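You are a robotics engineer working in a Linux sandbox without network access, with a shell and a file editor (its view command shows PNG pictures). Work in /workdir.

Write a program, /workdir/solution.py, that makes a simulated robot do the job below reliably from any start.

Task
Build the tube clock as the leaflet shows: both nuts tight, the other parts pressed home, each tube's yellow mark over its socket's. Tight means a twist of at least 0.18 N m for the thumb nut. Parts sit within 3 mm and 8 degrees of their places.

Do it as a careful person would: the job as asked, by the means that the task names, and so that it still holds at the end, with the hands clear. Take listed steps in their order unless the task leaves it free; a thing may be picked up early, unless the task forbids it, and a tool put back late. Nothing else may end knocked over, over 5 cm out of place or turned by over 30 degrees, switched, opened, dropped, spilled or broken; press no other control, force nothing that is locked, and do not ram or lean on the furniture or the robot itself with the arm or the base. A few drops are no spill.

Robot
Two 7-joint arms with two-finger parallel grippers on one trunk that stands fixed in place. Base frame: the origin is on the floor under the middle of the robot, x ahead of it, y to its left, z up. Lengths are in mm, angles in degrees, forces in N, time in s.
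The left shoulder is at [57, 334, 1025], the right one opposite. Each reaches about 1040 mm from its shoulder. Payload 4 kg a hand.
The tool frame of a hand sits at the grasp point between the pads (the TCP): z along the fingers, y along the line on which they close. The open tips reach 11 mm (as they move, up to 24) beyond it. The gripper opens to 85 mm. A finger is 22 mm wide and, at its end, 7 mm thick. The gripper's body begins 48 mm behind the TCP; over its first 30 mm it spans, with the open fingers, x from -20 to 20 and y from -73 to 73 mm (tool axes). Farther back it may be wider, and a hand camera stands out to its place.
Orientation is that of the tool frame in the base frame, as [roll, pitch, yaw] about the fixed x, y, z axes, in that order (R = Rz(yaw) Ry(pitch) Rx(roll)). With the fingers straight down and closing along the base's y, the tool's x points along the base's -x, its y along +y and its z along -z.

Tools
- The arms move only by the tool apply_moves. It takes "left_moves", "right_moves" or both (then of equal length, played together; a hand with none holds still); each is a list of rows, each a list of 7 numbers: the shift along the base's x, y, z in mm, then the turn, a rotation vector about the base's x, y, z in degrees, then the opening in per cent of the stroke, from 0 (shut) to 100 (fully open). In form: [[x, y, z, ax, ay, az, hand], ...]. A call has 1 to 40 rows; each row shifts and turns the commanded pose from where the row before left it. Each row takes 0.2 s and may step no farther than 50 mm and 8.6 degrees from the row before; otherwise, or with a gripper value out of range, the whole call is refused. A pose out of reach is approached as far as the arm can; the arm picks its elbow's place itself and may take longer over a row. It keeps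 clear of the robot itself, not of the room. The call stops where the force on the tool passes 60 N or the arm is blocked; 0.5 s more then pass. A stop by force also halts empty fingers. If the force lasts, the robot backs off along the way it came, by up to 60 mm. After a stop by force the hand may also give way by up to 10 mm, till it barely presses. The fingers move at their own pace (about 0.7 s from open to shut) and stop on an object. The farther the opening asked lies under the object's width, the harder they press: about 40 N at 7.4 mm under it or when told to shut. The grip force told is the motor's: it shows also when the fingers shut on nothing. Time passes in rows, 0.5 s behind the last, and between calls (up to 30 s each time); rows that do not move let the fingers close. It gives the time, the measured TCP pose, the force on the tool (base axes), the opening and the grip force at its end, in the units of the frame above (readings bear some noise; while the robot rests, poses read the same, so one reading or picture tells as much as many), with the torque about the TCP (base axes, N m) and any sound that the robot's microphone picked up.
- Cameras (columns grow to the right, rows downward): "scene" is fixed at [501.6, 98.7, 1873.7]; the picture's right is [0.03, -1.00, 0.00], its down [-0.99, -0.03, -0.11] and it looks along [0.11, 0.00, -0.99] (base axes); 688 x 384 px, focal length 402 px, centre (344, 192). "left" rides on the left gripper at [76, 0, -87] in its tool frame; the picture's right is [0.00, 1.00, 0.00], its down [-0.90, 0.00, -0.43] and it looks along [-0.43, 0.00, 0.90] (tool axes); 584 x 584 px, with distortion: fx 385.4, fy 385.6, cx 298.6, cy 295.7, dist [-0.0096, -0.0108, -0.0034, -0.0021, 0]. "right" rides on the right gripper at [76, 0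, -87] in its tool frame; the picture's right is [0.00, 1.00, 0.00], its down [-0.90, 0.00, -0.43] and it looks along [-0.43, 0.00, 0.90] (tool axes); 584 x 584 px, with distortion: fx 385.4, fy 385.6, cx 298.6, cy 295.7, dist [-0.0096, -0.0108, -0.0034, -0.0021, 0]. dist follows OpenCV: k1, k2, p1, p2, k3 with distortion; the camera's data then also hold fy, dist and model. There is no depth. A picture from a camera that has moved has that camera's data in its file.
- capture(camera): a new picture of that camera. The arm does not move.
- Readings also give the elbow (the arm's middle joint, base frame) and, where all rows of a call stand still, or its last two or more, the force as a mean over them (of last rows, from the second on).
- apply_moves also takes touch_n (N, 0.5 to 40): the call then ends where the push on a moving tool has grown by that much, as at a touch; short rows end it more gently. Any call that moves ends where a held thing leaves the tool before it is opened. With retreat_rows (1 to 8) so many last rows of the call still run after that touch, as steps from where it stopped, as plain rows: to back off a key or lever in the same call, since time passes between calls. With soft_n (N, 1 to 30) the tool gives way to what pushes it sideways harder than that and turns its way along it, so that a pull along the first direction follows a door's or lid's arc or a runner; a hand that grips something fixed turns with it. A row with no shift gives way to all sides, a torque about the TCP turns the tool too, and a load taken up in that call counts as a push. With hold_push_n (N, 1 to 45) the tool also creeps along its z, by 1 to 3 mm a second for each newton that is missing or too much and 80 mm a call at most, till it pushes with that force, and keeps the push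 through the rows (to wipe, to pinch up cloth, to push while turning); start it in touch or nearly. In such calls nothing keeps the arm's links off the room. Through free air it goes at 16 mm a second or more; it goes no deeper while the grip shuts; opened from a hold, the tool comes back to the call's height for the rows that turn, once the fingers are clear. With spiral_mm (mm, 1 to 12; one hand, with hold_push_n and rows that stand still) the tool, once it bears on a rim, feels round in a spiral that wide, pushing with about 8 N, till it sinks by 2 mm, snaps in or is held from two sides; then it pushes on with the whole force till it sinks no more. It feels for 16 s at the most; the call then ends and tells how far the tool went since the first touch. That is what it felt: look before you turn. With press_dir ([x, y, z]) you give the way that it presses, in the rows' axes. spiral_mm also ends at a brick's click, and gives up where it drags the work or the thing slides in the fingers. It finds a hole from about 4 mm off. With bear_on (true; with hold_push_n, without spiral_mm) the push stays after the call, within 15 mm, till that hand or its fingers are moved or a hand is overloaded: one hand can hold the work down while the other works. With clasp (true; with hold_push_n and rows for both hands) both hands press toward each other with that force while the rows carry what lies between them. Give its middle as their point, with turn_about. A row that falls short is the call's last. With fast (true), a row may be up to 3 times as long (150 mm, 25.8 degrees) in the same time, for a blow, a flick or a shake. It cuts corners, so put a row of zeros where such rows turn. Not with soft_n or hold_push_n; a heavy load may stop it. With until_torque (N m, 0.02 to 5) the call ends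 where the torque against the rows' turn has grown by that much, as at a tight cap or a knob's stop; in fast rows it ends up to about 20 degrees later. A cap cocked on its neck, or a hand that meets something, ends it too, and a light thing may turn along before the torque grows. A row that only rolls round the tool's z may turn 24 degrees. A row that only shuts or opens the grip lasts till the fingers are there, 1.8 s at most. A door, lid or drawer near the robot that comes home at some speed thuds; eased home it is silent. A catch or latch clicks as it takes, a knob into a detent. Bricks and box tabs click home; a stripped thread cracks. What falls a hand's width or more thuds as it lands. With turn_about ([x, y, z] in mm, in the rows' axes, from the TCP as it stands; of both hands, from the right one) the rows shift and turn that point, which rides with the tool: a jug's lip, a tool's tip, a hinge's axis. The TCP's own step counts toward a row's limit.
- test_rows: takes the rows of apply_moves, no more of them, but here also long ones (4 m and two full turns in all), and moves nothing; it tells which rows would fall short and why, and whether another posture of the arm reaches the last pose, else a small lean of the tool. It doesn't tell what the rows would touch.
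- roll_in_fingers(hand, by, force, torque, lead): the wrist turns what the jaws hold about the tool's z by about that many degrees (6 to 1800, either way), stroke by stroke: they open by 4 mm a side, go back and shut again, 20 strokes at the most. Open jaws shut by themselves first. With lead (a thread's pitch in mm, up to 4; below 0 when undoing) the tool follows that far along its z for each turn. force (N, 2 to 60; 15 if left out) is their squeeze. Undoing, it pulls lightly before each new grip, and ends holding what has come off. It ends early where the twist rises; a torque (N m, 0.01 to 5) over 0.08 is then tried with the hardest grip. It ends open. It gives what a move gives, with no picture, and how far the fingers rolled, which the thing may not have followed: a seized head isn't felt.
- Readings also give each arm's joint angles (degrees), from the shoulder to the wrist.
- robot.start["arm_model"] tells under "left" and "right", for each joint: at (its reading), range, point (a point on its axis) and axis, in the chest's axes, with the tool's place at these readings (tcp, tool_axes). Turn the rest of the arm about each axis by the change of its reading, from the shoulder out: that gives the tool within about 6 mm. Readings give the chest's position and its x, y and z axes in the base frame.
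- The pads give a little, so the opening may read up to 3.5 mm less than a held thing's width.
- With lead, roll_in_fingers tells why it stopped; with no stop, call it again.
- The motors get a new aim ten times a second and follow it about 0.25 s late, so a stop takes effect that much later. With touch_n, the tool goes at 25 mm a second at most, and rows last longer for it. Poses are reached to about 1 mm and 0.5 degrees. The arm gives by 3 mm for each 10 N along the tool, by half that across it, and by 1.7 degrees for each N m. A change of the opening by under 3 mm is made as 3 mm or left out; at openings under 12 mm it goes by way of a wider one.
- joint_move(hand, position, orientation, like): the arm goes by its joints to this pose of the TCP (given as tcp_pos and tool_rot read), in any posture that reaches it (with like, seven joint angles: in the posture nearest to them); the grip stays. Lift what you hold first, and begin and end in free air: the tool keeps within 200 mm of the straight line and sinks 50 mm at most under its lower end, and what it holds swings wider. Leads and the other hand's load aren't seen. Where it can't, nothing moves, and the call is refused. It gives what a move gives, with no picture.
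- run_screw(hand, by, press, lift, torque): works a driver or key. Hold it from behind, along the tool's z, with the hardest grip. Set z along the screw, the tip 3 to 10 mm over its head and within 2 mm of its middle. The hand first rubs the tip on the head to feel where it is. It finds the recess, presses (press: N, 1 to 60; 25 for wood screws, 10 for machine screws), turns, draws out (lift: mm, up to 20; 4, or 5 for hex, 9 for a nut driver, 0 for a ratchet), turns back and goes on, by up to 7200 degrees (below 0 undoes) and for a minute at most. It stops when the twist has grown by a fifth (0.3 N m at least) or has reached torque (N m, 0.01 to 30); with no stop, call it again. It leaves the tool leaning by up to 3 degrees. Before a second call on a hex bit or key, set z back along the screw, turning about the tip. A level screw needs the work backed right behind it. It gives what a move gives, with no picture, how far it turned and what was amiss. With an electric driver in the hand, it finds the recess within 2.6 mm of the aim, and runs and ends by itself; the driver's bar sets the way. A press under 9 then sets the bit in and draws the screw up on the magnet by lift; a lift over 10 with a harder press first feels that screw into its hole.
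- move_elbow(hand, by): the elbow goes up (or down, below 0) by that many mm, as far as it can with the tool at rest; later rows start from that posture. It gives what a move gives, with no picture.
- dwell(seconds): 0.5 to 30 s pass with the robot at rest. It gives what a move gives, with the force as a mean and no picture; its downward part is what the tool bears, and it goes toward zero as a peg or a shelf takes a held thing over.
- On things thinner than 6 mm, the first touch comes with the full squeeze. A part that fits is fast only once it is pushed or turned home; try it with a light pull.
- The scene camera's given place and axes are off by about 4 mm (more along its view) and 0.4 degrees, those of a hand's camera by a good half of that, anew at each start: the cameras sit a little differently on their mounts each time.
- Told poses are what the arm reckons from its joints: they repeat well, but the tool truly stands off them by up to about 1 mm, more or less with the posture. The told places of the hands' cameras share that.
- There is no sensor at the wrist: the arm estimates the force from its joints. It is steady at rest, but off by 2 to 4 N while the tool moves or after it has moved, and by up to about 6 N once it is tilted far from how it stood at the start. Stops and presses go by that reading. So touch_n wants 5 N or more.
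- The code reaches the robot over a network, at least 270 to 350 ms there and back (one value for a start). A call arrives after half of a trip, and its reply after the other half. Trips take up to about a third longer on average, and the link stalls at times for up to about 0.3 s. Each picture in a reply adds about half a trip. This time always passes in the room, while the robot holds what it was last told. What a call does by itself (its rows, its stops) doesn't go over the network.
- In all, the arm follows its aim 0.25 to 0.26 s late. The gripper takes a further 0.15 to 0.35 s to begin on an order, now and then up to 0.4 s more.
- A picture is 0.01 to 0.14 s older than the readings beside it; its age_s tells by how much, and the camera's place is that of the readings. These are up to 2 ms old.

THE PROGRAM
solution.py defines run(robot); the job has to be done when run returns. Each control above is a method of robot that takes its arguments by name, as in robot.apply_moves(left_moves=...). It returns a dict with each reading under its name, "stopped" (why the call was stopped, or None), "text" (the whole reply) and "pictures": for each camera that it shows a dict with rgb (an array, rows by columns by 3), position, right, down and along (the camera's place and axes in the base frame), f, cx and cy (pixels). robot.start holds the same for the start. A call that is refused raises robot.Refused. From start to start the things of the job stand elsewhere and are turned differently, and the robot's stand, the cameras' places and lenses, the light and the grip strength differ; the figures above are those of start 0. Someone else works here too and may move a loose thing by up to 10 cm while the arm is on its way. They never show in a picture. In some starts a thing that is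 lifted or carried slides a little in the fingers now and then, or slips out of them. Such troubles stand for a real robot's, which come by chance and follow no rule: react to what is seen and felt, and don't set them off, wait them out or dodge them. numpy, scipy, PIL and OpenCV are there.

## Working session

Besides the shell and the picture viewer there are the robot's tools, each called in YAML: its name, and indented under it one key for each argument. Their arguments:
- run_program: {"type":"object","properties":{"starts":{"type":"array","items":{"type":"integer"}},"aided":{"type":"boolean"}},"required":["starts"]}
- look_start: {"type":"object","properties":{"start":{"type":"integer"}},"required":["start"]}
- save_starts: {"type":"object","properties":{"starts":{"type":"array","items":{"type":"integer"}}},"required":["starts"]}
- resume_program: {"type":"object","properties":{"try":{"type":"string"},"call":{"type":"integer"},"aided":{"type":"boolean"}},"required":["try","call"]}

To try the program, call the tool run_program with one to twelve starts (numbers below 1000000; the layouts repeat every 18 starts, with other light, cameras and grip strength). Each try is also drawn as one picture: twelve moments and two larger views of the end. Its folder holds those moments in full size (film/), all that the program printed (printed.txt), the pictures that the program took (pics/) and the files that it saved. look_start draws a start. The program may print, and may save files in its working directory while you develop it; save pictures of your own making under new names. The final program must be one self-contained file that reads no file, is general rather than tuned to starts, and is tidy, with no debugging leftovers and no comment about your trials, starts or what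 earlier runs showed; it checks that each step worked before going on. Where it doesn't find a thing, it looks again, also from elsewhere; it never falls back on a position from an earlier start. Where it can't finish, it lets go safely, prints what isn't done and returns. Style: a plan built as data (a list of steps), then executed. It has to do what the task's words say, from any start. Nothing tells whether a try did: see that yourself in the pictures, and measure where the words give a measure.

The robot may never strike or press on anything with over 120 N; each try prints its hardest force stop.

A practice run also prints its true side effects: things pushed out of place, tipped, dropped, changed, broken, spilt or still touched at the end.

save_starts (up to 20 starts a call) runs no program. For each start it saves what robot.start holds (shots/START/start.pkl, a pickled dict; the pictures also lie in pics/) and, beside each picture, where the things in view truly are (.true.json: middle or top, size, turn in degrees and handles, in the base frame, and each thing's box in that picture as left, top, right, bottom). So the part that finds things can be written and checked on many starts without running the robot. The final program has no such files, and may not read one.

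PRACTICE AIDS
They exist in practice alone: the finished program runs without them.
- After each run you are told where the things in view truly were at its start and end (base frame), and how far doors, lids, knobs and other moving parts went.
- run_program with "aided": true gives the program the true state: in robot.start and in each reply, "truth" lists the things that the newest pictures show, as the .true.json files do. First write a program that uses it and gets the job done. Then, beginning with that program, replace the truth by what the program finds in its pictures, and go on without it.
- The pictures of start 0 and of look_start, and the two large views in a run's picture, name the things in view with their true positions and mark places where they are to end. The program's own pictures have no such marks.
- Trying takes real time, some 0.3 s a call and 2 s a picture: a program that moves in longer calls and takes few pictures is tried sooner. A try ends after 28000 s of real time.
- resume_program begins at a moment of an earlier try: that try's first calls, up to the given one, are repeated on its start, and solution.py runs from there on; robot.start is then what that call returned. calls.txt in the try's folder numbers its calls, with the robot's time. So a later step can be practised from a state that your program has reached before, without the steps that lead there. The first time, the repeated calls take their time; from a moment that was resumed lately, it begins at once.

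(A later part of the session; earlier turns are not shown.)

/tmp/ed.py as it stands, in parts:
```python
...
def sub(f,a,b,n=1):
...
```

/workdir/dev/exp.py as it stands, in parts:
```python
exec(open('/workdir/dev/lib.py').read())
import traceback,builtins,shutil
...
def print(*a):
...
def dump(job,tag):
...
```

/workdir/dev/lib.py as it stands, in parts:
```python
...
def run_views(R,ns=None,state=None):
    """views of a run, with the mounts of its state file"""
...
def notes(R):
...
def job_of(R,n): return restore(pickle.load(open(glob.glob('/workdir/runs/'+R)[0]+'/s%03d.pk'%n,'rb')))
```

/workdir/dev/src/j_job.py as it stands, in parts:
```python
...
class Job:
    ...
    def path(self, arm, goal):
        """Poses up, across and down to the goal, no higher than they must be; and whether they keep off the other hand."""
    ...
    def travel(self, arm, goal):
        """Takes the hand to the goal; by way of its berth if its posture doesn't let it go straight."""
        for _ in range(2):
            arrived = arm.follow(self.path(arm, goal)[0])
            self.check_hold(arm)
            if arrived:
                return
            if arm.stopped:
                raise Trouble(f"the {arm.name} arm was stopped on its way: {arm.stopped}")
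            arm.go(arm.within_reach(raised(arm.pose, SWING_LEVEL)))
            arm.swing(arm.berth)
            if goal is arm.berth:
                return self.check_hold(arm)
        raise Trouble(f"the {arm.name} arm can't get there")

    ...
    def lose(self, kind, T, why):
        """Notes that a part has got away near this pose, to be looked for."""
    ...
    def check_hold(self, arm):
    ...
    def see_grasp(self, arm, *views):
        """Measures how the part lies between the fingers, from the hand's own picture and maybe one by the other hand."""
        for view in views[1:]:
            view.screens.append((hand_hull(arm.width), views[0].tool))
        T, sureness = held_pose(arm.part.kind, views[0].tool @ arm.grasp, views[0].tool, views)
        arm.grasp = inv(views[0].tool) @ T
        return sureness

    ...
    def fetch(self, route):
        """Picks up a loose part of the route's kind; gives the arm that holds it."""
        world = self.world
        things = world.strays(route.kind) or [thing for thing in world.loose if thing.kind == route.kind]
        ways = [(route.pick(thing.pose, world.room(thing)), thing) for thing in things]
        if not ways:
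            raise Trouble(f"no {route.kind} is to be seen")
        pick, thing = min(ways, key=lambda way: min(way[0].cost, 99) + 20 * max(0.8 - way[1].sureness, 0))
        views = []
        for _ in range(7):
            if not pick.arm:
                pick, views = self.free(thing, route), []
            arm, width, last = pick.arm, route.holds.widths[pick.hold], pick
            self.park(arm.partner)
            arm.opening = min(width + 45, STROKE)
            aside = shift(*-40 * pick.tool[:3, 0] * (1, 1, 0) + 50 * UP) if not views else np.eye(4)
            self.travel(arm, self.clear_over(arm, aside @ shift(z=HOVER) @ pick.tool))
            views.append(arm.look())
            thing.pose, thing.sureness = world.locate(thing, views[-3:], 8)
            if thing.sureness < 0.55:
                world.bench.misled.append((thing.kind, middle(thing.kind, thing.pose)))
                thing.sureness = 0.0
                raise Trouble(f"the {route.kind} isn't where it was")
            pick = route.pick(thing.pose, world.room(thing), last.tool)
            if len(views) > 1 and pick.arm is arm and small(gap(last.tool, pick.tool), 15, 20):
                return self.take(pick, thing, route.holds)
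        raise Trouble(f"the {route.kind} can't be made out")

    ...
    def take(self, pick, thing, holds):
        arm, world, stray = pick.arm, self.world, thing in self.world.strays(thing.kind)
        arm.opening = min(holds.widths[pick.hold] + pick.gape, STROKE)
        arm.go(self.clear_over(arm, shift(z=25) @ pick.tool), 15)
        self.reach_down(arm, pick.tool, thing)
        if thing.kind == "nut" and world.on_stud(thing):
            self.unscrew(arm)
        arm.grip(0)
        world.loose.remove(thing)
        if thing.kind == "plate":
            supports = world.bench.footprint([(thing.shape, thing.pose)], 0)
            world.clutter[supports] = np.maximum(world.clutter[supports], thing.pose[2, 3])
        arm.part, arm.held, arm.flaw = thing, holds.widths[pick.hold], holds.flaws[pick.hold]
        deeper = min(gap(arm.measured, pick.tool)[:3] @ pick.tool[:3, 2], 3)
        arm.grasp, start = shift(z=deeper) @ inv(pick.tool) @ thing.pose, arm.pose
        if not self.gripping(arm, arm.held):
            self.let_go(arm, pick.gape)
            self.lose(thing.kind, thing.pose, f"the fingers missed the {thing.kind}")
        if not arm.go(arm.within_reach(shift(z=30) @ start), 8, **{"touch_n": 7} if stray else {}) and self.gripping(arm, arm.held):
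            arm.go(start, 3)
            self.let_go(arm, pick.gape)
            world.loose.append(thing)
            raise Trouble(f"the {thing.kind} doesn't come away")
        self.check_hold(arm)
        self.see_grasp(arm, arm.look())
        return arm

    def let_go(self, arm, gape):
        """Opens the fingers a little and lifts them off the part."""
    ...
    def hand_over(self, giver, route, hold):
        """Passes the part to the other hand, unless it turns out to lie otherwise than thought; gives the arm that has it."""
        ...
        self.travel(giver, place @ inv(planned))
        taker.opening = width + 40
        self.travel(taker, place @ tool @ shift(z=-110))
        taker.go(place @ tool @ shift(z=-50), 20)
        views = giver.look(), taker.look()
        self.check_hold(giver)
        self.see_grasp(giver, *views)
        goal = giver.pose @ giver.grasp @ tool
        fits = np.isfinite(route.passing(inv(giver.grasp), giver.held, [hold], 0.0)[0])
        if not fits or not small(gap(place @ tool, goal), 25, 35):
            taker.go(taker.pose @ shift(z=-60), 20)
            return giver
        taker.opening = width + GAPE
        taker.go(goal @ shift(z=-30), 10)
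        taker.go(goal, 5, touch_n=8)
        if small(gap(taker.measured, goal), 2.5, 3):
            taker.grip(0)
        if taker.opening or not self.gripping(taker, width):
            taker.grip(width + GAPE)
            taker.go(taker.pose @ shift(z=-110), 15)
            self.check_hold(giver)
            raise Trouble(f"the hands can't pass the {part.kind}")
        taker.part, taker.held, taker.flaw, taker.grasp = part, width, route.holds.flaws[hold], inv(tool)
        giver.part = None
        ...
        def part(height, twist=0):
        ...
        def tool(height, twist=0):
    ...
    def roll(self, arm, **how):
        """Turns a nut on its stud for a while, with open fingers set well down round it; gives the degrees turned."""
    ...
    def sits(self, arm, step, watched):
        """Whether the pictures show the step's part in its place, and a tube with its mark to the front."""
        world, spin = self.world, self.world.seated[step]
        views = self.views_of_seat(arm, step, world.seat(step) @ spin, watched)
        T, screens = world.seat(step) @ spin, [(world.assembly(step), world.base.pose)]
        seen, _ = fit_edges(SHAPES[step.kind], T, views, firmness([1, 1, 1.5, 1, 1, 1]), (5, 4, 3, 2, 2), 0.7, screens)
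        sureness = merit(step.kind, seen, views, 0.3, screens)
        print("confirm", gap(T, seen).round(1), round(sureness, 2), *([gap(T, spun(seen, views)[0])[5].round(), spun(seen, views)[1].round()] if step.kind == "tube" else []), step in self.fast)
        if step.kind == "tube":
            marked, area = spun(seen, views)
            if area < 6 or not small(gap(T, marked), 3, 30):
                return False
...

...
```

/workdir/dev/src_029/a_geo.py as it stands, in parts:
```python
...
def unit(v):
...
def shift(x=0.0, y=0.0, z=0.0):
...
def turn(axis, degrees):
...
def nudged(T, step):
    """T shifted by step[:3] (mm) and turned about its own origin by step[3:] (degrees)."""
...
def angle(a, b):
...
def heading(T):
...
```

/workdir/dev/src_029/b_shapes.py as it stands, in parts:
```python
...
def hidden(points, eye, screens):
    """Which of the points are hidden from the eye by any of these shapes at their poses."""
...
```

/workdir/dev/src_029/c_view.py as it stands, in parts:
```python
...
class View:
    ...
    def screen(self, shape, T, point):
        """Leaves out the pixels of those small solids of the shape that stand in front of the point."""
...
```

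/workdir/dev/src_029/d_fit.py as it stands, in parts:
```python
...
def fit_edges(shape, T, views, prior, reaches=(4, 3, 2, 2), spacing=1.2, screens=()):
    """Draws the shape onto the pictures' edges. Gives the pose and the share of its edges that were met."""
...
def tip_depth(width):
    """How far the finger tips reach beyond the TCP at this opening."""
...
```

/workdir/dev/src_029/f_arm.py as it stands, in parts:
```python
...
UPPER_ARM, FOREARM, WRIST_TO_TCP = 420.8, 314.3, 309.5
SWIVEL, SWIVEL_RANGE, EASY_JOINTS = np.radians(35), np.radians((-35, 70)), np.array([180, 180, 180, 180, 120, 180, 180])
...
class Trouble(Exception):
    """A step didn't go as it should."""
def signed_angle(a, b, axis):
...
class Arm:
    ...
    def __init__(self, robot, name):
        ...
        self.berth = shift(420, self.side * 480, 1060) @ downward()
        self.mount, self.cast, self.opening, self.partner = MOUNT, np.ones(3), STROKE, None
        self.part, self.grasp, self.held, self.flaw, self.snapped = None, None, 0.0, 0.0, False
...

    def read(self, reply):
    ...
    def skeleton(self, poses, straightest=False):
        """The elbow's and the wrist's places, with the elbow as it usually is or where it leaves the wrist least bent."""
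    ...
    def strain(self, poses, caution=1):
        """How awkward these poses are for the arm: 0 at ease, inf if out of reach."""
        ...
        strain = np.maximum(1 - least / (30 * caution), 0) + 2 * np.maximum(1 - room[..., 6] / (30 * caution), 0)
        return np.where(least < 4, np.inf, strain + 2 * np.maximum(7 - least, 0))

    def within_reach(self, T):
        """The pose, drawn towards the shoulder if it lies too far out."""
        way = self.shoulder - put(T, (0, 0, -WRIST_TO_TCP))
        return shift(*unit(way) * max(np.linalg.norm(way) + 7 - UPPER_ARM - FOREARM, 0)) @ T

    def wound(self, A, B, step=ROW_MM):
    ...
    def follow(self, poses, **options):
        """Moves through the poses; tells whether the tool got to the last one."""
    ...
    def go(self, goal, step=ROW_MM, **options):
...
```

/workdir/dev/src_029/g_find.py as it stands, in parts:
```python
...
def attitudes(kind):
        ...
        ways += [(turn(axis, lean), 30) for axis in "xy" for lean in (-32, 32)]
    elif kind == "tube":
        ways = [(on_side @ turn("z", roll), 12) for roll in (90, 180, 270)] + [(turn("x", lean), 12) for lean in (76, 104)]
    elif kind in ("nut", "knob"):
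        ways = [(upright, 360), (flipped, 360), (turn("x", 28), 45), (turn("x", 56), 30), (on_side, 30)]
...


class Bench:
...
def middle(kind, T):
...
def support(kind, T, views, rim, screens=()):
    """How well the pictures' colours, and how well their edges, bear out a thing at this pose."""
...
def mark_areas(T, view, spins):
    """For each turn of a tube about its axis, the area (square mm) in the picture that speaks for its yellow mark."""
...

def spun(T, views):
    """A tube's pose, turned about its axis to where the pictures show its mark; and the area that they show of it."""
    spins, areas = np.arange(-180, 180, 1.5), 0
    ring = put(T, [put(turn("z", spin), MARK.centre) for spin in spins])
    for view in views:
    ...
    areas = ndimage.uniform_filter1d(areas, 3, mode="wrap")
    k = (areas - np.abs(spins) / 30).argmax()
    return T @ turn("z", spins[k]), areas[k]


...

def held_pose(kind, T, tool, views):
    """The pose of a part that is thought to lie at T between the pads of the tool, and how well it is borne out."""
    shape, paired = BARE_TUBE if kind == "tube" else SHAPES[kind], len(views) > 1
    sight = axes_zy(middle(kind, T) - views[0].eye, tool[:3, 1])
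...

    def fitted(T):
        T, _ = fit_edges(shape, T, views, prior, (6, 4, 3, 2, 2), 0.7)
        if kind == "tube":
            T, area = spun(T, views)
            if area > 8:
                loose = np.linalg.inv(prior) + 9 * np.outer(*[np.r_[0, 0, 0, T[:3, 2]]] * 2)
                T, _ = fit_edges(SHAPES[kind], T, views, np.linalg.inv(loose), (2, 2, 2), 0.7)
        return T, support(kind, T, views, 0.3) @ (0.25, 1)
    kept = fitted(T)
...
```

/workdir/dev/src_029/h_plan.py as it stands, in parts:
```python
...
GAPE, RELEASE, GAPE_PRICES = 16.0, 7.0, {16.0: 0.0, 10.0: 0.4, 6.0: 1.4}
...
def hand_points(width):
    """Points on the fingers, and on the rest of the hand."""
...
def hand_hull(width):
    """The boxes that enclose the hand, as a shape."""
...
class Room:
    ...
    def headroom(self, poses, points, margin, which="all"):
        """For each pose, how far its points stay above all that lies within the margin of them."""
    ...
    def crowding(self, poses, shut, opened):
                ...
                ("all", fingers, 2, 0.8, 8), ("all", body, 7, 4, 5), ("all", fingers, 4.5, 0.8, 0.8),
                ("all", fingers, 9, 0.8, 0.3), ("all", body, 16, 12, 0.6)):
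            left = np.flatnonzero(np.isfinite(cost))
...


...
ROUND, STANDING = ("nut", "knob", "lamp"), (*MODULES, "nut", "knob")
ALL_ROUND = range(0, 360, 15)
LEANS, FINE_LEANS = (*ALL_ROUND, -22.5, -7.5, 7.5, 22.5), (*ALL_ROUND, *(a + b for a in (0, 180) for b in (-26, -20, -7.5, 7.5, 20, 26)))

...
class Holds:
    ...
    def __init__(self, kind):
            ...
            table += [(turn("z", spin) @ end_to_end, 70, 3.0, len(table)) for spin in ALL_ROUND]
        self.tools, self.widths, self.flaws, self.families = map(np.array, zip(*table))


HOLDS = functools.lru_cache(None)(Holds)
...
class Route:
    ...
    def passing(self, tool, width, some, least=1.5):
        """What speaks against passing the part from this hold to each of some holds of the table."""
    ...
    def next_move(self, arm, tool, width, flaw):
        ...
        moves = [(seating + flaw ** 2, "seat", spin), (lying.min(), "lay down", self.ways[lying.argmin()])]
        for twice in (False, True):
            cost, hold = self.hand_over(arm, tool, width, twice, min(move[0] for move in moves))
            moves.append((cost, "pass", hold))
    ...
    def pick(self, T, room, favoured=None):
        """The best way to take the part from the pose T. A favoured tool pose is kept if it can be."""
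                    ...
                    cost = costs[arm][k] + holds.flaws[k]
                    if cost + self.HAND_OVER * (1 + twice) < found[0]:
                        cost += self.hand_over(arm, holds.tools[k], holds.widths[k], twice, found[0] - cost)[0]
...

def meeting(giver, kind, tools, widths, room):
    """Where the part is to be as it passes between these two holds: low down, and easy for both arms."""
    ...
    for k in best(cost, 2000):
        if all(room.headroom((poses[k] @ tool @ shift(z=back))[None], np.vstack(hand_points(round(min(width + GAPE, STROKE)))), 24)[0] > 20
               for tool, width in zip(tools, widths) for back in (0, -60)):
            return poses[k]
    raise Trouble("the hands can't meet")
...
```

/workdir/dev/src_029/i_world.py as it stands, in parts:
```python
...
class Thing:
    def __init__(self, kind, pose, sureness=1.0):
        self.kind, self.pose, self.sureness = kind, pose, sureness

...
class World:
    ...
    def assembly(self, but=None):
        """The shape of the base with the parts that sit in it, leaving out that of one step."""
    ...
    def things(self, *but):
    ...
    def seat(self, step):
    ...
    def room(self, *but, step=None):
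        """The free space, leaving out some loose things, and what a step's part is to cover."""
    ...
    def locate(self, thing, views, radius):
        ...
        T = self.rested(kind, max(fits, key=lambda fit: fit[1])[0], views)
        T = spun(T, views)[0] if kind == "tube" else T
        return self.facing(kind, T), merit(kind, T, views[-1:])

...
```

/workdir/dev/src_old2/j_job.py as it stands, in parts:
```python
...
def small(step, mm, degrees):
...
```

View /workdir/pics/a.png

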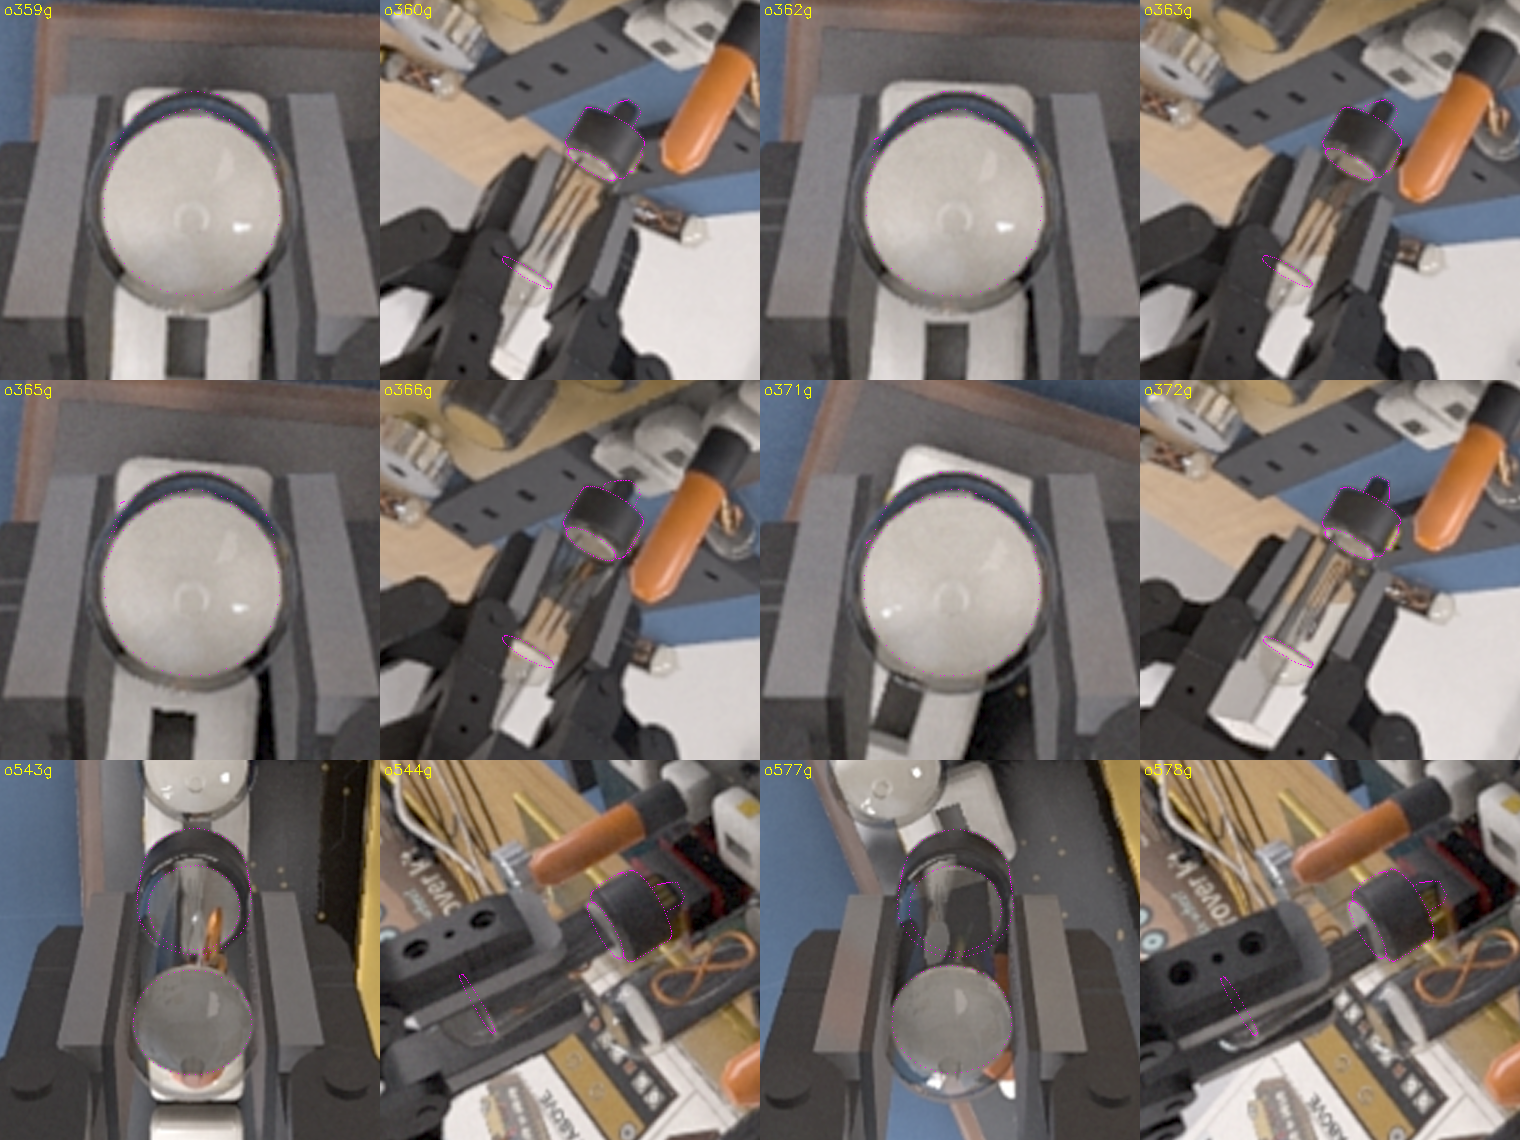

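```bash
cd /workdir; cat dev/src/c_view.py | sed -n '1,200p' | grep -n -A14 -E 'def screen|def hidden'; ls -d runs/02[3-9]*; cat > /tmp/spin_data.py <<'E'
exec(open('/workdir/dev/lib.py').read())
SP=(np.arange(0,360,1.5)+180)%360-180
def prof(T,views):
    ring=put(T,[put(turn('z',s),MARK.centre) for s in SP]); out=[]
    for v in views:
        seen=mark_areas(T,v,SP); scr=ndimage.maximum_filter1d(hidden(ring,v.eye,v.screens),21,mode='wrap'); out.append((seen,scr))
    return out
eps=[]
for R in sys.argv[1:]:
    N=notes(R); ep=None; seat=None; loc=[]
    states=sorted(int(f[-6:-3]) for f in glob.glob(f'/workdir/runs/{R}/s[0-9]*.pk'))
    for n in N:
        shot,what=n[:2]
        if what=='locate' and n[2]=='tube':
            loc.append(shot); ns=loc[-n[7]:]; V=run_views(R+'/',ns); T=n[4]
            ep=dict(run=R,looks=[dict(n=shot,kind='locate',d=0,prof=prof(T,list(V.values())),true=None)]); 
            if eps and len(eps[-1]['looks'])==1: eps.pop()
            eps.append(ep)
        elif what=='seat': seat=n
        elif what=='grasp' and n[2]=='tube' and ep:
            g0,g1,vs=n[3:]; V=run_views(R+'/',[k for k,_ in vs]); views=[V[k] for k,_ in vs]
            for v,(k,T) in zip(views,vs): v.T=T
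            T=views[0].tool@g1; atseat=seat and seat[5][0][0]==vs[0][0]
            for v in views[1:]:
                hand=hand_hull(views[0].width),views[0].tool
                if atseat:
                    job=job_of(R,max(s for s in states if s<shot)); 
                    for sh,P in (hand,(job.world.assembly(),seat[4])): v.screen(sh,P,middle('tube',T))
                v.screens.append(hand)
            true=None
            ts=[t for t in views[-1].truth or [] if 'tube' in t['name'] and np.linalg.norm(t['centre']-middle('tube',T))<6]
            if ts and ts[0]['tilt']<3: true=(ts[0]['yaw']-heading(T)+180)%360-180
            ep['looks'].append(dict(n=shot,kind='seat' if atseat else 'pair' if len(vs)>1 else 'own',d=signed_angle(g0[:3,0],g1[:3,0],g1[:3,2]),prof=prof(T,views),true=true))
pickle.dump(eps,open('/tmp/spin_eps.pk','wb')); print(len(eps))
E
time python3 /tmp/spin_data.py $(cd runs; ls -d 026* 029*)
```

```text
47:    def screen(self, shape, T, point):
48-        """Leaves out the pixels of those small solids of the shape that stand in front of the point."""
49-        sight = unit((point - self.eye) * (1, 1, 0))
50-        front = [solid for solid in shape.solids if solid.radius < 90 and (put(T, solid.centre) - point) @ sight < -6]
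51-        if front:
52-            self.free &= ~self.covered(Shape(front), T)
53-            self.bins[~self.free] = -1
54-
55-    def shows(self, pixels, margin=3):
56-        u, v = np.rint(pixels[..., 0]).astype(int), np.rint(pixels[..., 1]).astype(int)
57-        inside = (u >= margin) & (v >= margin) & (u < self.size[0] - margin) & (v < self.size[1] - margin)
58-        return inside & self.free[np.clip(v, 0, self.size[1] - 1), np.clip(u, 0, self.size[0] - 1)]
59-
60-
61-def sample(image, pixels):
runs/023_start1
runs/024_start1
runs/025_start1
runs/025_start2
runs/025_start4
runs/026_start10
runs/026_start11
runs/026_start13
runs/026_start14
runs/026_start15
runs/026_start18
runs/026_start22
runs/026_start23
runs/026_start27
runs/026_start3
runs/026_start6
runs/026_start8
runs/027_start10
runs/027_start5
runs/027_start7
runs/028_start10
runs/029_start1
runs/029_start12
runs/029_start16
runs/029_start17
runs/029_start2
runs/029_start3
runs/029_start4
runs/029_start6
runs/029_start7Traceback (most recent call last):
  File "/tmp/spin_data.py", line 10, in <module>
    N=notes(R); ep=None; seat=None; loc=[]
  File "<string>", line 131, in notes
FileNotFoundError: [Errno 2] No such file or directory: '/workdir/runs/026_start22/notes.pk'

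real	1m1.141s
user	1m13.449s
sys	0m1.543s
```

```bash
cd /workdir; time python3 /tmp/spin_data.py $(cd runs; ls 026*/notes.pk 029*/notes.pk | cut -d/ -f1); cat > /tmp/spin_eval.py <<'E'
import pickle,numpy as np,sys
from scipy import ndimage
np.set_printoptions(linewidth=200,suppress=True)
SP=(np.arange(0,360,1.5)+180)%360-180
eps=pickle.load(open('/tmp/spin_eps.pk','rb'))
wrap=lambda a:(a+180)%360-180
def fresh(prof,off):
    a=sum(np.maximum(s,0)+0.4*np.minimum(s+8,0)*~scr for s,scr in prof)
    return np.roll(ndimage.uniform_filter1d(a,3,mode='wrap'),-int(round(off/1.5)))
def old(f,before): 
    k=(f-np.abs(SP)/30).argmax(); return k,0
def make(floor=6,thr=4,sig=14,keep=10,blur=4):
    def new(f,before):
        a=f+before; k=(a-np.abs(SP)/30).argmax()
        if f[k]<thr:
            k=ndimage.gaussian_filter1d(a,sig,mode='wrap').argmax(); k*=abs(SP[k])>keep
        a=np.roll(a,-k)
        return k,ndimage.maximum_filter1d(np.maximum(a-a.max(),-floor),blur*2+1,mode='wrap')
    return new
def run(est,verbose=False):
    E={'first':[],'pair':[],'seat1':[],'seat':[]}
    for ep in eps:
        L=ep['looks']; tr=[i for i,l in enumerate(L) if l['true'] is not None and l['kind']=='seat']
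        if not tr: continue
        cum=np.cumsum([l['d'] for l in L])
        off=0; before=0; row=[]; prev=None
        for i,l in enumerate(L):
            j=min(tr,key=lambda t:(t<i,abs(t-i))); true=wrap(L[j]['true']+cum[j]-cum[i])
            off=wrap(off-l['d'])
            f=fresh(l['prof'],off); k,before=est(f,before); off=wrap(off+SP[k]); e=wrap(off-true)
            E['first' if i==0 else 'pair' if l['kind']!='seat' else 'seat' if prev=='seat' else 'seat1'].append(e); prev=l['kind']
            row.append('%s%d%s(%d)'%(l['kind'][0],e,'*' if f[k]>6 else '',-true))
        if verbose and max(abs(float(r[1:].split('(')[0].strip('*'))) for r in row[1:])>15: print(ep['run'][2:],L[0]['n'],' '.join(row))
    return ' '.join('%s n%d med%.1f >12:%d >40:%d |'%(k,len(v),np.median(np.abs(v)),(np.abs(v)>12).sum(),(np.abs(v)>40).sum()) for k,v in E.items())
if __name__=='__main__':
    print(run(old))
    for kw in [{},dict(floor=4),dict(floor=10),dict(thr=2),dict(thr=6),dict(sig=8),dict(sig=22),dict(blur=2),dict(blur=8)]: print(run(make(**kw)),kw)
    run(make(),True)
E
python3 /tmp/spin_eval.py
```

```text
85
first n83 med5.6 >12:24 >40:14 | pair n323 med3.7 >12:73 >40:37 | seat1 n89 med1.2 >12:7 >40:4 | seat n214 med1.4 >12:2 >40:0 |
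first n83 med10.6 >12:38 >40:20 | pair n323 med4.8 >12:75 >40:27 | seat1 n89 med1.2 >12:4 >40:0 | seat n214 med1.4 >12:5 >40:0 | {}
first n83 med10.6 >12:38 >40:20 | pair n323 med5.7 >12:83 >40:28 | seat1 n89 med1.2 >12:3 >40:0 | seat n214 med1.4 >12:5 >40:0 | {'floor': 4}
first n83 med10.6 >12:38 >40:20 | pair n323 med5.1 >12:80 >40:27 | seat1 n89 med1.2 >12:3 >40:0 | seat n214 med1.4 >12:2 >40:0 | {'floor': 10}
first n83 med9.2 >12:37 >40:20 | pair n323 med4.1 >12:74 >40:27 | seat1 n89 med1.2 >12:4 >40:0 | seat n214 med1.4 >12:5 >40:0 | {'thr': 2}
first n83 med10.6 >12:38 >40:20 | pair n323 med5.1 >12:75 >40:27 | seat1 n89 med1.2 >12:4 >40:0 | seat n214 med1.4 >12:5 >40:0 | {'thr': 6}
first n83 med7.2 >12:31 >40:13 | pair n323 med3.8 >12:63 >40:19 | seat1 n89 med1.2 >12:4 >40:0 | seat n214 med1.4 >12:4 >40:0 | {'sig': 8}
first n83 med13.5 >12:42 >40:31 | pair n323 med8.2 >12:133 >40:43 | seat1 n89 med1.2 >12:4 >40:0 | seat n214 med1.4 >12:4 >40:0 | {'sig': 22}
first n83 med10.6 >12:38 >40:20 | pair n323 med5.2 >12:82 >40:31 | seat1 n89 med1.2 >12:3 >40:0 | seat n214 med1.4 >12:2 >40:0 | {'blur': 2}
first n83 med10.6 >12:38 >40:20 | pair n323 med4.8 >12:83 >40:27 | seat1 n89 med1.2 >12:4 >40:0 | seat n214 med1.4 >12:4 >40:0 | {'blur': 8}
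6_start11 412 l-16*(-16) o-16(-16) p-16(-16) p1*(1) s0*(0) s3*(0) s3*(0)
6_start11 534 l-46(-23) o-46(-23) p18(-8) p-2*(-2) s-2*(-1) s-1*(0) s-1*(-1) s-2*(-1)
6_start11 580 l-67(2) o-67(2) p-142(0) p0*(1) p1*(1) p-3*(-3) s-1*(-5) s-2*(-3) s-3*(-4) s0*(-3)
6_start13 355 l-65(1) o-65(1) p-128(1) p-1*(0) s0*(-1) s0*(0) s-2*(0)
6_start15 430 l-37(3) o-26(3) p-10(3) p-1*(0) s0*(0) s-1*(-1) s-1*(-1)
6_start15 512 l-26(-74) o-26(-74) p-15(-74) p-15(-74) s-3(-3) p-4*(-4) p-4(1) p-4(-1) p-1(-2) s1*(0) s1*(3) s0*(0) s0*(0)
6_start18 479 l-39(-3) o-28(-3) p-160(20) p1*(0) p-1*(0) p-1*(-2) p0*(0) p0*(1) s0*(1) s0*(1) s0*(1)
6_start27 355 l-63(-75) o-63(-75) p14(13) p14(13) p2*(0) s0*(0) s0*(0) s-1*(0) s-1*(-1)
6_start27 406 l-19(-2) o-19(-2) p0*(3) p0*(1) p0*(0) p-1*(-3) s-1*(0) s1*(0) s1*(-2) s1*(-2)
9_start1 444 l-18*(-18) o-18(-18) p-18(-18) p14*(14) s14(5) s14(5) s14(5)
9_start12 417 l-87(11) o-87(11) p-14(11) p-14(-9) s0*(3) s2*(2) s2*(4) s0*(4)
9_start12 505 l-20(0) o-20(0) p-20(0) p0*(3) s0*(2) s0*(1) s0*(2)
9_start12 588 l-79(4) o-79(4) p-3*(-3) p0*(2) s0*(0) s-1*(0) s-1*(0)
9_start16 399 l-27(-15) o-27(-15) p-7(-15) p0*(0) s0*(0) s0*(0) s0*(2)
9_start16 440 l-18*(-18) o-18(-18) p-18(-17) p-18(-37) s8(-11) s3*(3) s3*(3) s3*(4) s1*(3)
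9_start16 580 l-31(-1) o-21(-1) p-21(-1) p1*(0) s1*(0) s1*(-1) s0*(-2)
9_start16 621 l-41(-74) o-28(-75) p-17(-55) p-17(-19) s0*(2) s3*(2) s0*(-1) s0*(1) s-1*(-1)
9_start17 378 l-27(-14) o-27(-14) p-27(-14) p-3*(-4) s-2*(-1) s-1*(-2) s0*(-2)
9_start17 501 l-21(-97) o-21(-97) p-3*(-2) p-3(-2) p-3(-2) p-3(-2) p0*(0) s0*(-1) s3*(2) s2*(0) s0*(-1)
9_start2 351 l-11(-11) o-11(-11) s-11(-11) s-11(-14) s-28(-26) s-20*(0) s1*(0) s4*(4) s5*(3)
9_start2 440 l-71(-87) o-71(-87) p-51(-87) p-51(-87) s-12(-47) s12(-8) p1(-9) p1(-8) p1(-9) p1(-9) s0*(0) s0*(1) s0*(1)
9_start2 521 l-5(-164) o-5(-164) p-5(-164) p-5(-164) s-5(-124) p-5(-106) p-5(-106) p-5(-106) p-5(-86) s-5(-47) p-5(-47) p-5(-47) p-5(-47) p-5(-48) s33(-7) s0*(2) s1*(3) s2*(3) s0*(3)
9_start2 639 l-61(0) o-41(0) p9(1) p-164(1) s0*(0) s0*(1) s-2*(-2) s0*(0)
9_start2 685 l-60(-107) o-60(-107) p-27(-90) p-27(-74) s21(23) p21(23) p21(23) p5*(3) p5*(3) s0*(1) s3*(-1) s-1*(0)
9_start3 480 l-65(0) o-65(0) p-102(0) p3*(1) s3*(0) s2*(0) s4*(0)
9_start3 561 l-20(-20) o-20(-20) p-9(-18) p-9(-16) s-2*(-1) s0*(0) s0*(0) s1*(3) s0*(1)
9_start3 716 l-76(-76) o-94(-76) p-120(-76) p0*(0) p0*(0) p-9*(-13) p-9(-13) p-9(-12) s-3*(-2) s-2*(-1) s-2*(-1) s0*(1) s0*(0) s-3*(-2) s0*(0)
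9_start4 412 l-47(-5) o-29(-5) p-164(-5) p-164(-5) s0*(2) s-1*(0) s0*(2) s-1*(1)
9_start4 455 l13(13) o13(13) p-37(13) p-37(13) s0*(-3) s-1*(-2) s0*(-1) s-2*(-2)
9_start6 372 l-47(15) o-36(15) p-146(15) p-146(15) s0*(0) s-1*(0) s-2*(0) s-2*(0)
9_start6 419 l-76(-100) o-76(-100) p-29(-82) p-29(-68) s-2(-31) s-2*(0) s0*(0) s4*(4) s0*(2) s1*(1)
9_start6 540 l-59(-8) o-59(-8) p-59(-8) p3*(0) s3*(-1) s-2*(-3) s1*(-2)
9_start7 639 l-73(-73) o-94(-73) p-18(-54) p-18(-36) s0*(1) s-1*(0) s4*(0) s0*(1) s3*(1)
real	3m10.005s
user	3m54.586s
sys	0m4.507s
```

```bash
cd /workdir; cat > /tmp/spin2.py <<'E'
import sys; sys.path.insert(0,'/tmp')
from spin_eval import *
def make2(floor=6,thr=4,sig=14,keep=10,blur=4,pull=30):
    def new(f,before):
        a=f+before; k=(a-np.abs(SP)/pull).argmax()
        if f[k]<thr and abs(SP[k])>keep:
            k=ndimage.gaussian_filter1d(a,sig,mode='wrap').argmax()
        a=np.roll(a,-k)
        return k,ndimage.maximum_filter1d(np.maximum(a-a.max(),-floor),blur*2+1,mode='wrap')
    return new
print(run(old))
for kw in [{},dict(floor=4),dict(floor=10),dict(floor=15),dict(thr=2),dict(thr=6),dict(sig=8),dict(sig=22),dict(blur=0),dict(blur=2),dict(blur=8),dict(keep=5),dict(keep=20),dict(keep=30),dict(floor=10,blur=2,keep=20),dict(floor=10,blur=2,keep=15,sig=10)]: print(run(make2(**kw)),kw)
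run(make2(floor=10,blur=2,keep=15),True)
E
python3 /tmp/spin2.py
```

```text
first n83 med5.6 >12:24 >40:14 | pair n323 med3.7 >12:73 >40:37 | seat1 n89 med1.2 >12:7 >40:4 | seat n214 med1.4 >12:2 >40:0 |
first n83 med5.6 >12:24 >40:14 | pair n323 med3.6 >12:59 >40:21 | seat1 n89 med1.2 >12:4 >40:0 | seat n214 med1.4 >12:5 >40:0 | {}
first n83 med5.6 >12:24 >40:14 | pair n323 med3.7 >12:59 >40:21 | seat1 n89 med1.2 >12:3 >40:0 | seat n214 med1.4 >12:5 >40:0 | {'floor': 4}
first n83 med5.6 >12:24 >40:14 | pair n323 med3.5 >12:57 >40:21 | seat1 n89 med1.2 >12:4 >40:0 | seat n214 med1.4 >12:5 >40:0 | {'floor': 10}
first n83 med5.6 >12:24 >40:14 | pair n323 med3.5 >12:57 >40:21 | seat1 n89 med1.2 >12:4 >40:0 | seat n214 med1.4 >12:5 >40:0 | {'floor': 15}
first n83 med5.6 >12:24 >40:14 | pair n323 med3.6 >12:59 >40:21 | seat1 n89 med1.2 >12:4 >40:0 | seat n214 med1.4 >12:5 >40:0 | {'thr': 2}
first n83 med5.6 >12:24 >40:14 | pair n323 med3.6 >12:59 >40:21 | seat1 n89 med1.2 >12:4 >40:0 | seat n214 med1.4 >12:5 >40:0 | {'thr': 6}
first n83 med5.6 >12:24 >40:14 | pair n323 med3.3 >12:55 >40:21 | seat1 n89 med1.2 >12:4 >40:0 | seat n214 med1.4 >12:5 >40:0 | {'sig': 8}
first n83 med5.6 >12:24 >40:14 | pair n323 med3.8 >12:60 >40:22 | seat1 n89 med1.2 >12:4 >40:0 | seat n214 med1.4 >12:5 >40:0 | {'sig': 22}
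first n83 med5.6 >12:24 >40:14 | pair n323 med4.0 >12:58 >40:23 | seat1 n89 med1.1 >12:2 >40:0 | seat n214 med1.2 >12:3 >40:0 | {'blur': 0}
first n83 med5.6 >12:24 >40:14 | pair n323 med3.5 >12:55 >40:22 | seat1 n89 med1.2 >12:4 >40:0 | seat n214 med1.4 >12:5 >40:0 | {'blur': 2}
first n83 med5.6 >12:24 >40:14 | pair n323 med3.6 >12:60 >40:20 | seat1 n89 med1.2 >12:3 >40:0 | seat n214 med1.4 >12:2 >40:0 | {'blur': 8}
first n83 med5.6 >12:24 >40:14 | pair n323 med3.5 >12:59 >40:21 | seat1 n89 med1.2 >12:4 >40:0 | seat n214 med1.4 >12:5 >40:0 | {'keep': 5}
first n83 med5.6 >12:24 >40:14 | pair n323 med3.7 >12:56 >40:27 | seat1 n89 med1.2 >12:3 >40:0 | seat n214 med1.4 >12:5 >40:0 | {'keep': 20}
first n83 med5.6 >12:24 >40:14 | pair n323 med3.7 >12:56 >40:26 | seat1 n89 med1.2 >12:3 >40:0 | seat n214 med1.4 >12:5 >40:0 | {'keep': 30}
first n83 med5.6 >12:24 >40:14 | pair n323 med3.6 >12:54 >40:28 | seat1 n89 med1.2 >12:3 >40:0 | seat n214 med1.4 >12:5 >40:0 | {'floor': 10, 'blur': 2, 'keep': 20}
first n83 med5.6 >12:24 >40:14 | pair n323 med3.4 >12:54 >40:22 | seat1 n89 med1.2 >12:4 >40:0 | seat n214 med1.4 >12:5 >40:0 | {'floor': 10, 'blur': 2, 'keep': 15, 'sig': 10}
6_start11 412 l-16*(-16) o-16(-16) p-16(-16) p1*(1) s0*(0) s3*(0) s3*(0)
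6_start11 534 l-23(-23) o-23(-23) p-8(-8) p-2*(-2) s-2*(-1) s-1*(0) s-1*(-1) s-2*(-1)
6_start15 512 l-74(-74) o-74(-74) p-18(-74) p-18(-74) s-3(-3) p-4*(-4) p0(1) p-1(-1) p-1(-2) s1*(0) s1*(3) s0*(0) s0*(0)
6_start18 479 l-3(-3) o-3(-3) p-156(20) p1*(0) p-1*(0) p-1*(-2) p0*(0) p0*(1) s0*(1) s0*(1) s0*(1)
6_start27 355 l-75(-75) o-75(-75) p8(13) p10(13) p2*(0) s0*(0) s0*(0) s-1*(0) s-1*(-1)
6_start27 547 l-89(-89) o-89(-89) p0(-1) p1(-1) p1(-1) p1(-1) p-1(-1) s0*(0) s0*(0) s-1*(0)
9_start1 444 l-18*(-18) o-18(-18) p-18(-18) p14*(14) s14(5) s14(5) s13(5)
9_start1 532 l-50(-50) o-50(-50) p-3(-24) p0*(0) p0*(2) p0(2) p-5*(-8) p-2*(0) s0*(1) s-2*(1) s-3*(0) s-1*(0)
9_start1 662 l-65(-65) o-65(-65) p-1*(3) p-1(3) p-1(3) p-1(3) p-13(-13) s-1*(-4) s-1*(-2) s-1*(-2)
9_start16 440 l-18*(-18) o-18(-18) p-18(-17) p-18(-37) s1(-11) s3*(3) s3*(3) s3*(4) s1*(3)
9_start16 621 l-74(-74) o-74(-75) p-20(-55) p-19(-19) s0*(2) s2*(2) s0*(-1) s0*(1) s-1*(-1)
9_start17 501 l-97(-97) o-97(-97) p-3*(-2) p-3(-2) p-3(-2) p-3(-2) p0*(0) s0*(-1) s3*(2) s2*(0) s0*(-1)
9_start2 351 l-11(-11) o-11(-11) s-11(-11) s-14(-14) s-16(-26) s-20*(0) s1*(0) s4*(4) s5*(3)
9_start2 440 l-87(-87) o-87(-87) p-87(-87) p-87(-87) s-15(-47) s-8(-8) p-9(-9) p-9(-8) p-9(-9) p-9(-9) s0*(0) s0*(1) s0*(1)
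9_start2 521 l-164(-164) o-164(-164) p-164(-164) p-164(-164) s-5(-124) p-5(-106) p-5(-106) p-5(-106) p-5(-86) s-5(-47) p-5(-47) p-5(-47) p-5(-47) p-5(-48) s-5(-7) s0*(2) s1*(3) s2*(3) s0*(3)
9_start2 685 l-107(-107) o-107(-107) p-32(-90) p-32(-74) s12(23) p20(23) p20(23) p2*(3) p3(3) s0*(1) s-2*(-1) s-1*(0)
9_start3 716 l-76(-76) o-76(-76) p-76(-76) p0*(0) p0*(0) p-6*(-13) p-6(-13) p-6(-12) s-3*(-2) s-2*(-1) s-2*(-1) s0*(1) s0*(0) s-3*(-2) s0*(0)
9_start6 419 l-100(-100) o-100(-100) p-34(-82) p-34(-68) s-31(-31) s-2*(0) s0*(0) s2*(4) s0*(2) s1*(1)
9_start7 515 l-87(-87) o-87(-87) p-87(-87) p-87(-87) s-6(-46) s-1*(-1) p-1(-1) p-1(-1) p-1(-1) p-1(-1) s0*(1) s0*(0) s0*(1)
9_start7 639 l-73(-73) o-73(-73) p-21(-54) p-21(-36) s0*(1) s-1*(0) s-1*(0) s0*(1) s3*(1)
```

```bash
cd /workdir; cat /tmp/ed.py; cat > /tmp/e1.py <<'E'
exec(open('/tmp/ed.py').read())
# --- mark evidence
sub('g_find.py','''def spun(T, views):
    """A tube's pose, turned about its axis to where the pictures show its mark; and the area that they show of it."""
    spins, areas = np.arange(-180, 180, 1.5), 0
''','''def spun(T, views, hints=0.0):
    """A tube's pose, turned about its axis to where its mark shows, or else is likeliest to hide; the area that shows of
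    the mark; and the hints for the next look: what speaks against each further turn."""
    spins, areas = (np.arange(0, 360, 1.5) + 180) % 360 - 180, 0
''')
sub('g_find.py','''    k = (areas - np.abs(spins) / 30).argmax()
    return T @ turn("z", spins[k]), areas[k]
''','''    odds = areas + hints
    k = (odds - np.abs(spins) / 30).argmax()
    if areas[k] < 4 and abs(spins[k]) > 10:
        k = ndimage.gaussian_filter1d(odds, 10, mode="wrap").argmax()
    return T @ turn("z", spins[k]), areas[k], np.maximum(np.roll(odds, -k) - odds.max(), -8)
''')
sub('g_find.py','''def held_pose(kind, T, tool, views):
    """The pose of a part that is thought to lie at T between the pads of the tool, and how well it is borne out."""
''','''def held_pose(kind, T, tool, views, hints):
    """The pose of a part that is thought to lie at T between the pads, how well it is borne out, and the new hints."""
''')
sub('g_find.py','''    def fitted(T):
        T, _ = fit_edges(shape, T, views, prior, (6, 4, 3, 2, 2), 0.7)
        if kind == "tube":
            T, area = spun(T, views)
''','''    def fitted(T, hints=hints):
        T, _ = fit_edges(shape, T, views, prior, (6, 4, 3, 2, 2), 0.7)
        if kind == "tube":
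            T, area, hints = spun(T, views, hints)
''')
sub('g_find.py','return T, support(kind, T, views, 0.3) @ (0.25, 1)','return T, support(kind, T, views, 0.3) @ (0.25, 1), hints')
sub('i_world.py','self.kind, self.pose, self.sureness = kind, pose, sureness','self.kind, self.pose, self.sureness, self.hints = kind, pose, sureness, 0.0')
sub('i_world.py','''        T = spun(T, views)[0] if kind == "tube" else T
''','''        if kind == "tube":
            T, _, thing.hints = spun(T, views)
''')
sub('j_job.py','T, sureness = held_pose(arm.part.kind, views[0].tool @ arm.grasp, views[0].tool, views)','T, sureness, arm.part.hints = held_pose(arm.part.kind, views[0].tool @ arm.grasp, views[0].tool, views, arm.part.hints)')
sub('j_job.py','marked, area = spun(seen, views)','marked, area, _ = spun(seen, views)')
# --- wrist bend, balked poses
sub('f_arm.py','''        """The pose, drawn towards the shoulder if it lies too far out."""
        way = self.shoulder - put(T, (0, 0, -WRIST_TO_TCP))
        return shift(*unit(way) * max(np.linalg.norm(way) + 7 - UPPER_ARM - FOREARM, 0)) @ T
''','''        """The pose, tilted if it bends the wrist too far, and drawn towards the shoulder if it lies too far out."""
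        for _ in range(12):
            elbow, wrist = self.skeleton(T)
            if angle(wrist - elbow, T[:3, 2]) < EASY_JOINTS[5 - 1] - 9:
                break
            T = nudged(T, np.r_[0, 0, 0, 2 * unit(np.cross(T[:3, 2], wrist - elbow))])
        way = self.shoulder - put(T, (0, 0, -WRIST_TO_TCP))
        return shift(*unit(way) * max(np.linalg.norm(way) + 7 - UPPER_ARM - FOREARM, 0)) @ T
'''.replace('EASY_JOINTS[5 - 1] - 9','self.limits[5, 1] - 9'))
sub('f_arm.py','''        return np.where(least < 4, np.inf,''','''        for T in self.balked:
            strain += 4 * (np.linalg.norm((poses - T) / (0.45, 0.45, 0.45, 250), axis=(-2, -1)) < 1)
        return np.where(least < 4, np.inf,''')
sub('f_arm.py','self.mount, self.cast, self.opening, self.partner = MOUNT, np.ones(3), STROKE, None','self.mount, self.cast, self.opening, self.partner, self.balked = MOUNT, np.ones(3), STROKE, None, []')
sub('j_job.py','''        for _ in range(2):
            arrived = arm.follow(self.path(arm, goal)[0])
            self.check_hold(arm)
            if arrived:
                return
            if arm.stopped:
                raise Trouble(f"the {arm.name} arm was stopped on its way: {arm.stopped}")
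''','''        for again in (False, True):
            arrived = arm.follow(self.path(arm, goal)[0])
            self.check_hold(arm)
            if arrived:
                return
            if again or arm.stopped:
                arm.balked.append(goal)
            if arm.stopped:
                raise Trouble(f"the {arm.name} arm was stopped on its way: {arm.stopped}")
''')
sub('j_job.py','''        views = []
        for _ in range(7):
''','''        views, thing.sureness = [], 0.0
        for _ in range(7):
''')
sub('j_job.py','''            self.let_go(arm, pick.gape)
            self.lose(thing.kind, thing.pose, f"the fingers missed''','''            self.let_go(arm, pick.gape)
            world.bench.misled.append((thing.kind, middle(thing.kind, thing.pose)))
            self.lose(thing.kind, thing.pose, f"the fingers missed''')
# --- clutter prices
sub('h_plan.py','''("all", body, 16, 12, 0.6)):''','''("all", body, 16, 12, 0.6),
                ("all", body, 2, 0, 14), ("all", body, 0, -20, 20), ("all", fingers, 0, -10, 14)):''')
# --- pinch
sub('h_plan.py','''        self.tools, self.widths, self.flaws, self.families =''','''        for above, side in itertools.product((1.0, 3.8), (-90, 90)) if kind == "tube" else ():
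            pinch = shift(z=13.5) @ turn("y", side) @ shift(z=-above - tip_depth(20))
            table += [(turn("z", spin) @ pinch, 20.2, SHAKY + above, len(table)) for spin in ALL_ROUND]
        self.tools, self.widths, self.flaws, self.families =''')
sub('h_plan.py','''ALL_ROUND = range(0, 360, 15)
''','''ALL_ROUND, SHAKY = range(0, 360, 15), 5.0
''')
sub('h_plan.py','''        for twice in (False, True):
            cost, hold = self.hand_over(arm, tool, width, twice, min''','''        for twice in (False, True) if flaw < SHAKY else ():
            cost, hold = self.hand_over(arm, tool, width, twice, min''')
sub('h_plan.py','''                    if cost + self.HAND_OVER * (1 + twice) < found[0]:''','''                    if cost + self.HAND_OVER * (1 + twice) < found[0] and holds.flaws[k] < SHAKY:''')
# --- hand-over headroom
sub('h_plan.py','''def meeting(giver''','''def in_free_air(room, T, width, least):
    """Whether a hand at this pose, and as it backs off from it, stays that far above all things."""
    return room.headroom(np.array([T, T @ shift(z=-60)]), np.vstack(hand_points(round(min(width + GAPE, STROKE)))), 24).min() > least


def meeting(giver''')
sub('h_plan.py','''        if all(room.headroom((poses[k] @ tool @ shift(z=back))[None], np.vstack(hand_points(round(min(width + GAPE, STROKE)))), 24)[0] > 20
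               for tool, width in zip(tools, widths) for back in (0, -60)):
''','''        if all(in_free_air(room, poses[k] @ tool, width, 40) for tool, width in zip(tools, widths)):
''')
sub('j_job.py','''        fits = np.isfinite(route.passing(inv(giver.grasp), giver.held, [hold], 0.0)[0])
        if not fits or not small(gap(place @ tool, goal), 25, 35):
''','''        fits = np.isfinite(route.passing(inv(giver.grasp), giver.held, [hold], 0.0)[0] + taker.strain(goal))
        if not (fits and small(gap(place @ tool, goal), 25, 30) and in_free_air(self.world.room(), goal, width, 15)):
''')
sub('j_job.py','''        taker.go(goal @ shift(z=-30), 10)
        taker.go(goal, 5, touch_n=8)
''','''        if taker.go(goal @ shift(z=-30), 10):
            taker.go(goal, 5, touch_n=8)
''')
E
python3 /tmp/e1.py; cat dev/test_route.py; python3 - <<'E'
exec(open('/workdir/dev/lib.py').read())
for k in ('tube','lamp','nut','knob','driver','plate'): print(k,np.sort(HOLDS(k).flaws[HOLDS(k).flaws<5.5])[-1], len(HOLDS(k).flaws))
job=job_of('029_start4',187); print(job.arms[0].limits)
E
```

```text
import re
def sub(f,a,b,n=1):
    p='/workdir/dev/src/'+f; s=open(p).read()
    assert s.count(a)==n,(f,s.count(a),a[:70]); open(p,'w').write(s.replace(a,b))
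exec(open('/workdir/dev/lib.py').read())
for n in map(int,sys.argv[1:]):
    t0=time.time()
    R=glob.glob(f'/workdir/runs/0[01][019]_start{n}')[0]
    rb=Stub(pickle.load(open(R+'/start.pkl','rb'))); arms=[Arm(rb,'left'),Arm(rb,'right')]; arms[0].partner,arms[1].partner=arms[::-1]
    w=load_world(n); s=''; hard=[]; vs=''
    w.base.pose=frame(turn('z',-90)[:3,:3],(min(w.base.pose[0,3],690),w.base.pose[1,3],762))
    for t in w.loose:
        t.pose=w.facing(t.kind,t.pose)
        if t.kind!='rack' and t.kind!='lamp':
            u=put(t.pose,t.shape.hull); f=(u[:,2]-w.rest(t.kind)[w.bench.cells(u)]).min()
            if f<4: t.pose=shift(z=-f)@t.pose
    for st in PLAN:
        r=Route(arms,st.kind,w.seat(st),w.room(step=st))
        c=[(*r.pick(t.pose,w.room(t)),t) for t in w.loose if t.kind==st.kind]
        cost,arm,k,_,gape,t=min(c,key=lambda x:x[0]); s+=' %s'%st.kind[:2]
        if cost>9: hard.append((st.kind,t.pose,cost,w.room(t).maps))
        w.loose.remove(t)
        if arm is None:
            s+='!!!%s'%middle(t.kind,t.pose)[:2].astype(int); t1=time.time()
            try: a_,A,B=shove(r,t.pose,w.room(t),w.bench); s+='push%s%s(%ds)'%(A[:3,3].round(),(B-A)[:2,3].round(),time.time()-t1)
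            except Trouble: s+='NOPUSH'
        else:
          H=r.holds; s+='%.0f:%s%.0f'%(cost,arm.name[0].upper(),tilt(levelled(t.kind,t.pose)@H.tools[k]))
          s+={16:'',10:'g',6:'G'}[gape]+('p' if H.widths[k]<11.1 else 'e' if H.widths[k]==70 else '')
          for _ in range(5):
            m,d=r.next_move(arm,H.tools[k],H.widths[k],H.flaws[k])
            if m=='seat':
                s+='/%.0f'%tilt(H.tools[k]); P=w.seat(st)@shift(z=st.entry+6)@d; tl=P@H.tools[k]; t1=time.time(); arm.partner.joints[6]=20
                V=vantages(arm.partner,st.kind,P,[tl,shift(z=-14)@tl,shift(z=60)@tl],H.widths[k],(w.assembly(),w.base.pose),w.room())
                e=(V[0]@MOUNT)[:3,3]-P[:3,3] if V else None; vs+=' %s%s'%(st.kind[0],'%s%.0f/%.0f/%.0f'%(arm.partner.name[0].upper(),np.degrees(np.arctan2(-e[1],-e[0])),90-angle(e,UP),tilt(V[0])) if V else 'NONE'); break
            if m=='pass':
                M=meeting(arm,t.kind,(H.tools[k],H.tools[d]),(H.widths[k],H.widths[d]),w.room()); arm=arm.partner; k=d; s+='>'+arm.name[0].upper()
                if M[2,3]>945: s+='^'
            else: s+='_' if d[2,2]>0.9 else '~'; break
        w.seated[st]=np.eye(4); w.rebuild()
        if cost<1.5 or st.kind=='tube' and cost<6.5: s=s[:s.rindex(' '+st.kind[:2])]+' .'
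    pickle.dump(hard,open(f'/tmp/hard{n}.pk','wb'))
    print(n-18,round(time.time()-t0),s,'\n     ',vs if os.environ.get('V') else vs.count('NONE'),flush=True)
tube 3.6104621848778007 11260
lamp 1.1666666666666665 4008
nut 2.076120467489764 2928
knob 2.0881088093455946 3528
driver 3.0315379504730817 2944
plate 1.731103471067299 188
[[-175.  175.]
 [-126.  126.]
 [-175.  175.]
 [   2.  145.]
 [-120.  120.]
 [-117.  117.]
 [-175.  175.]]
```

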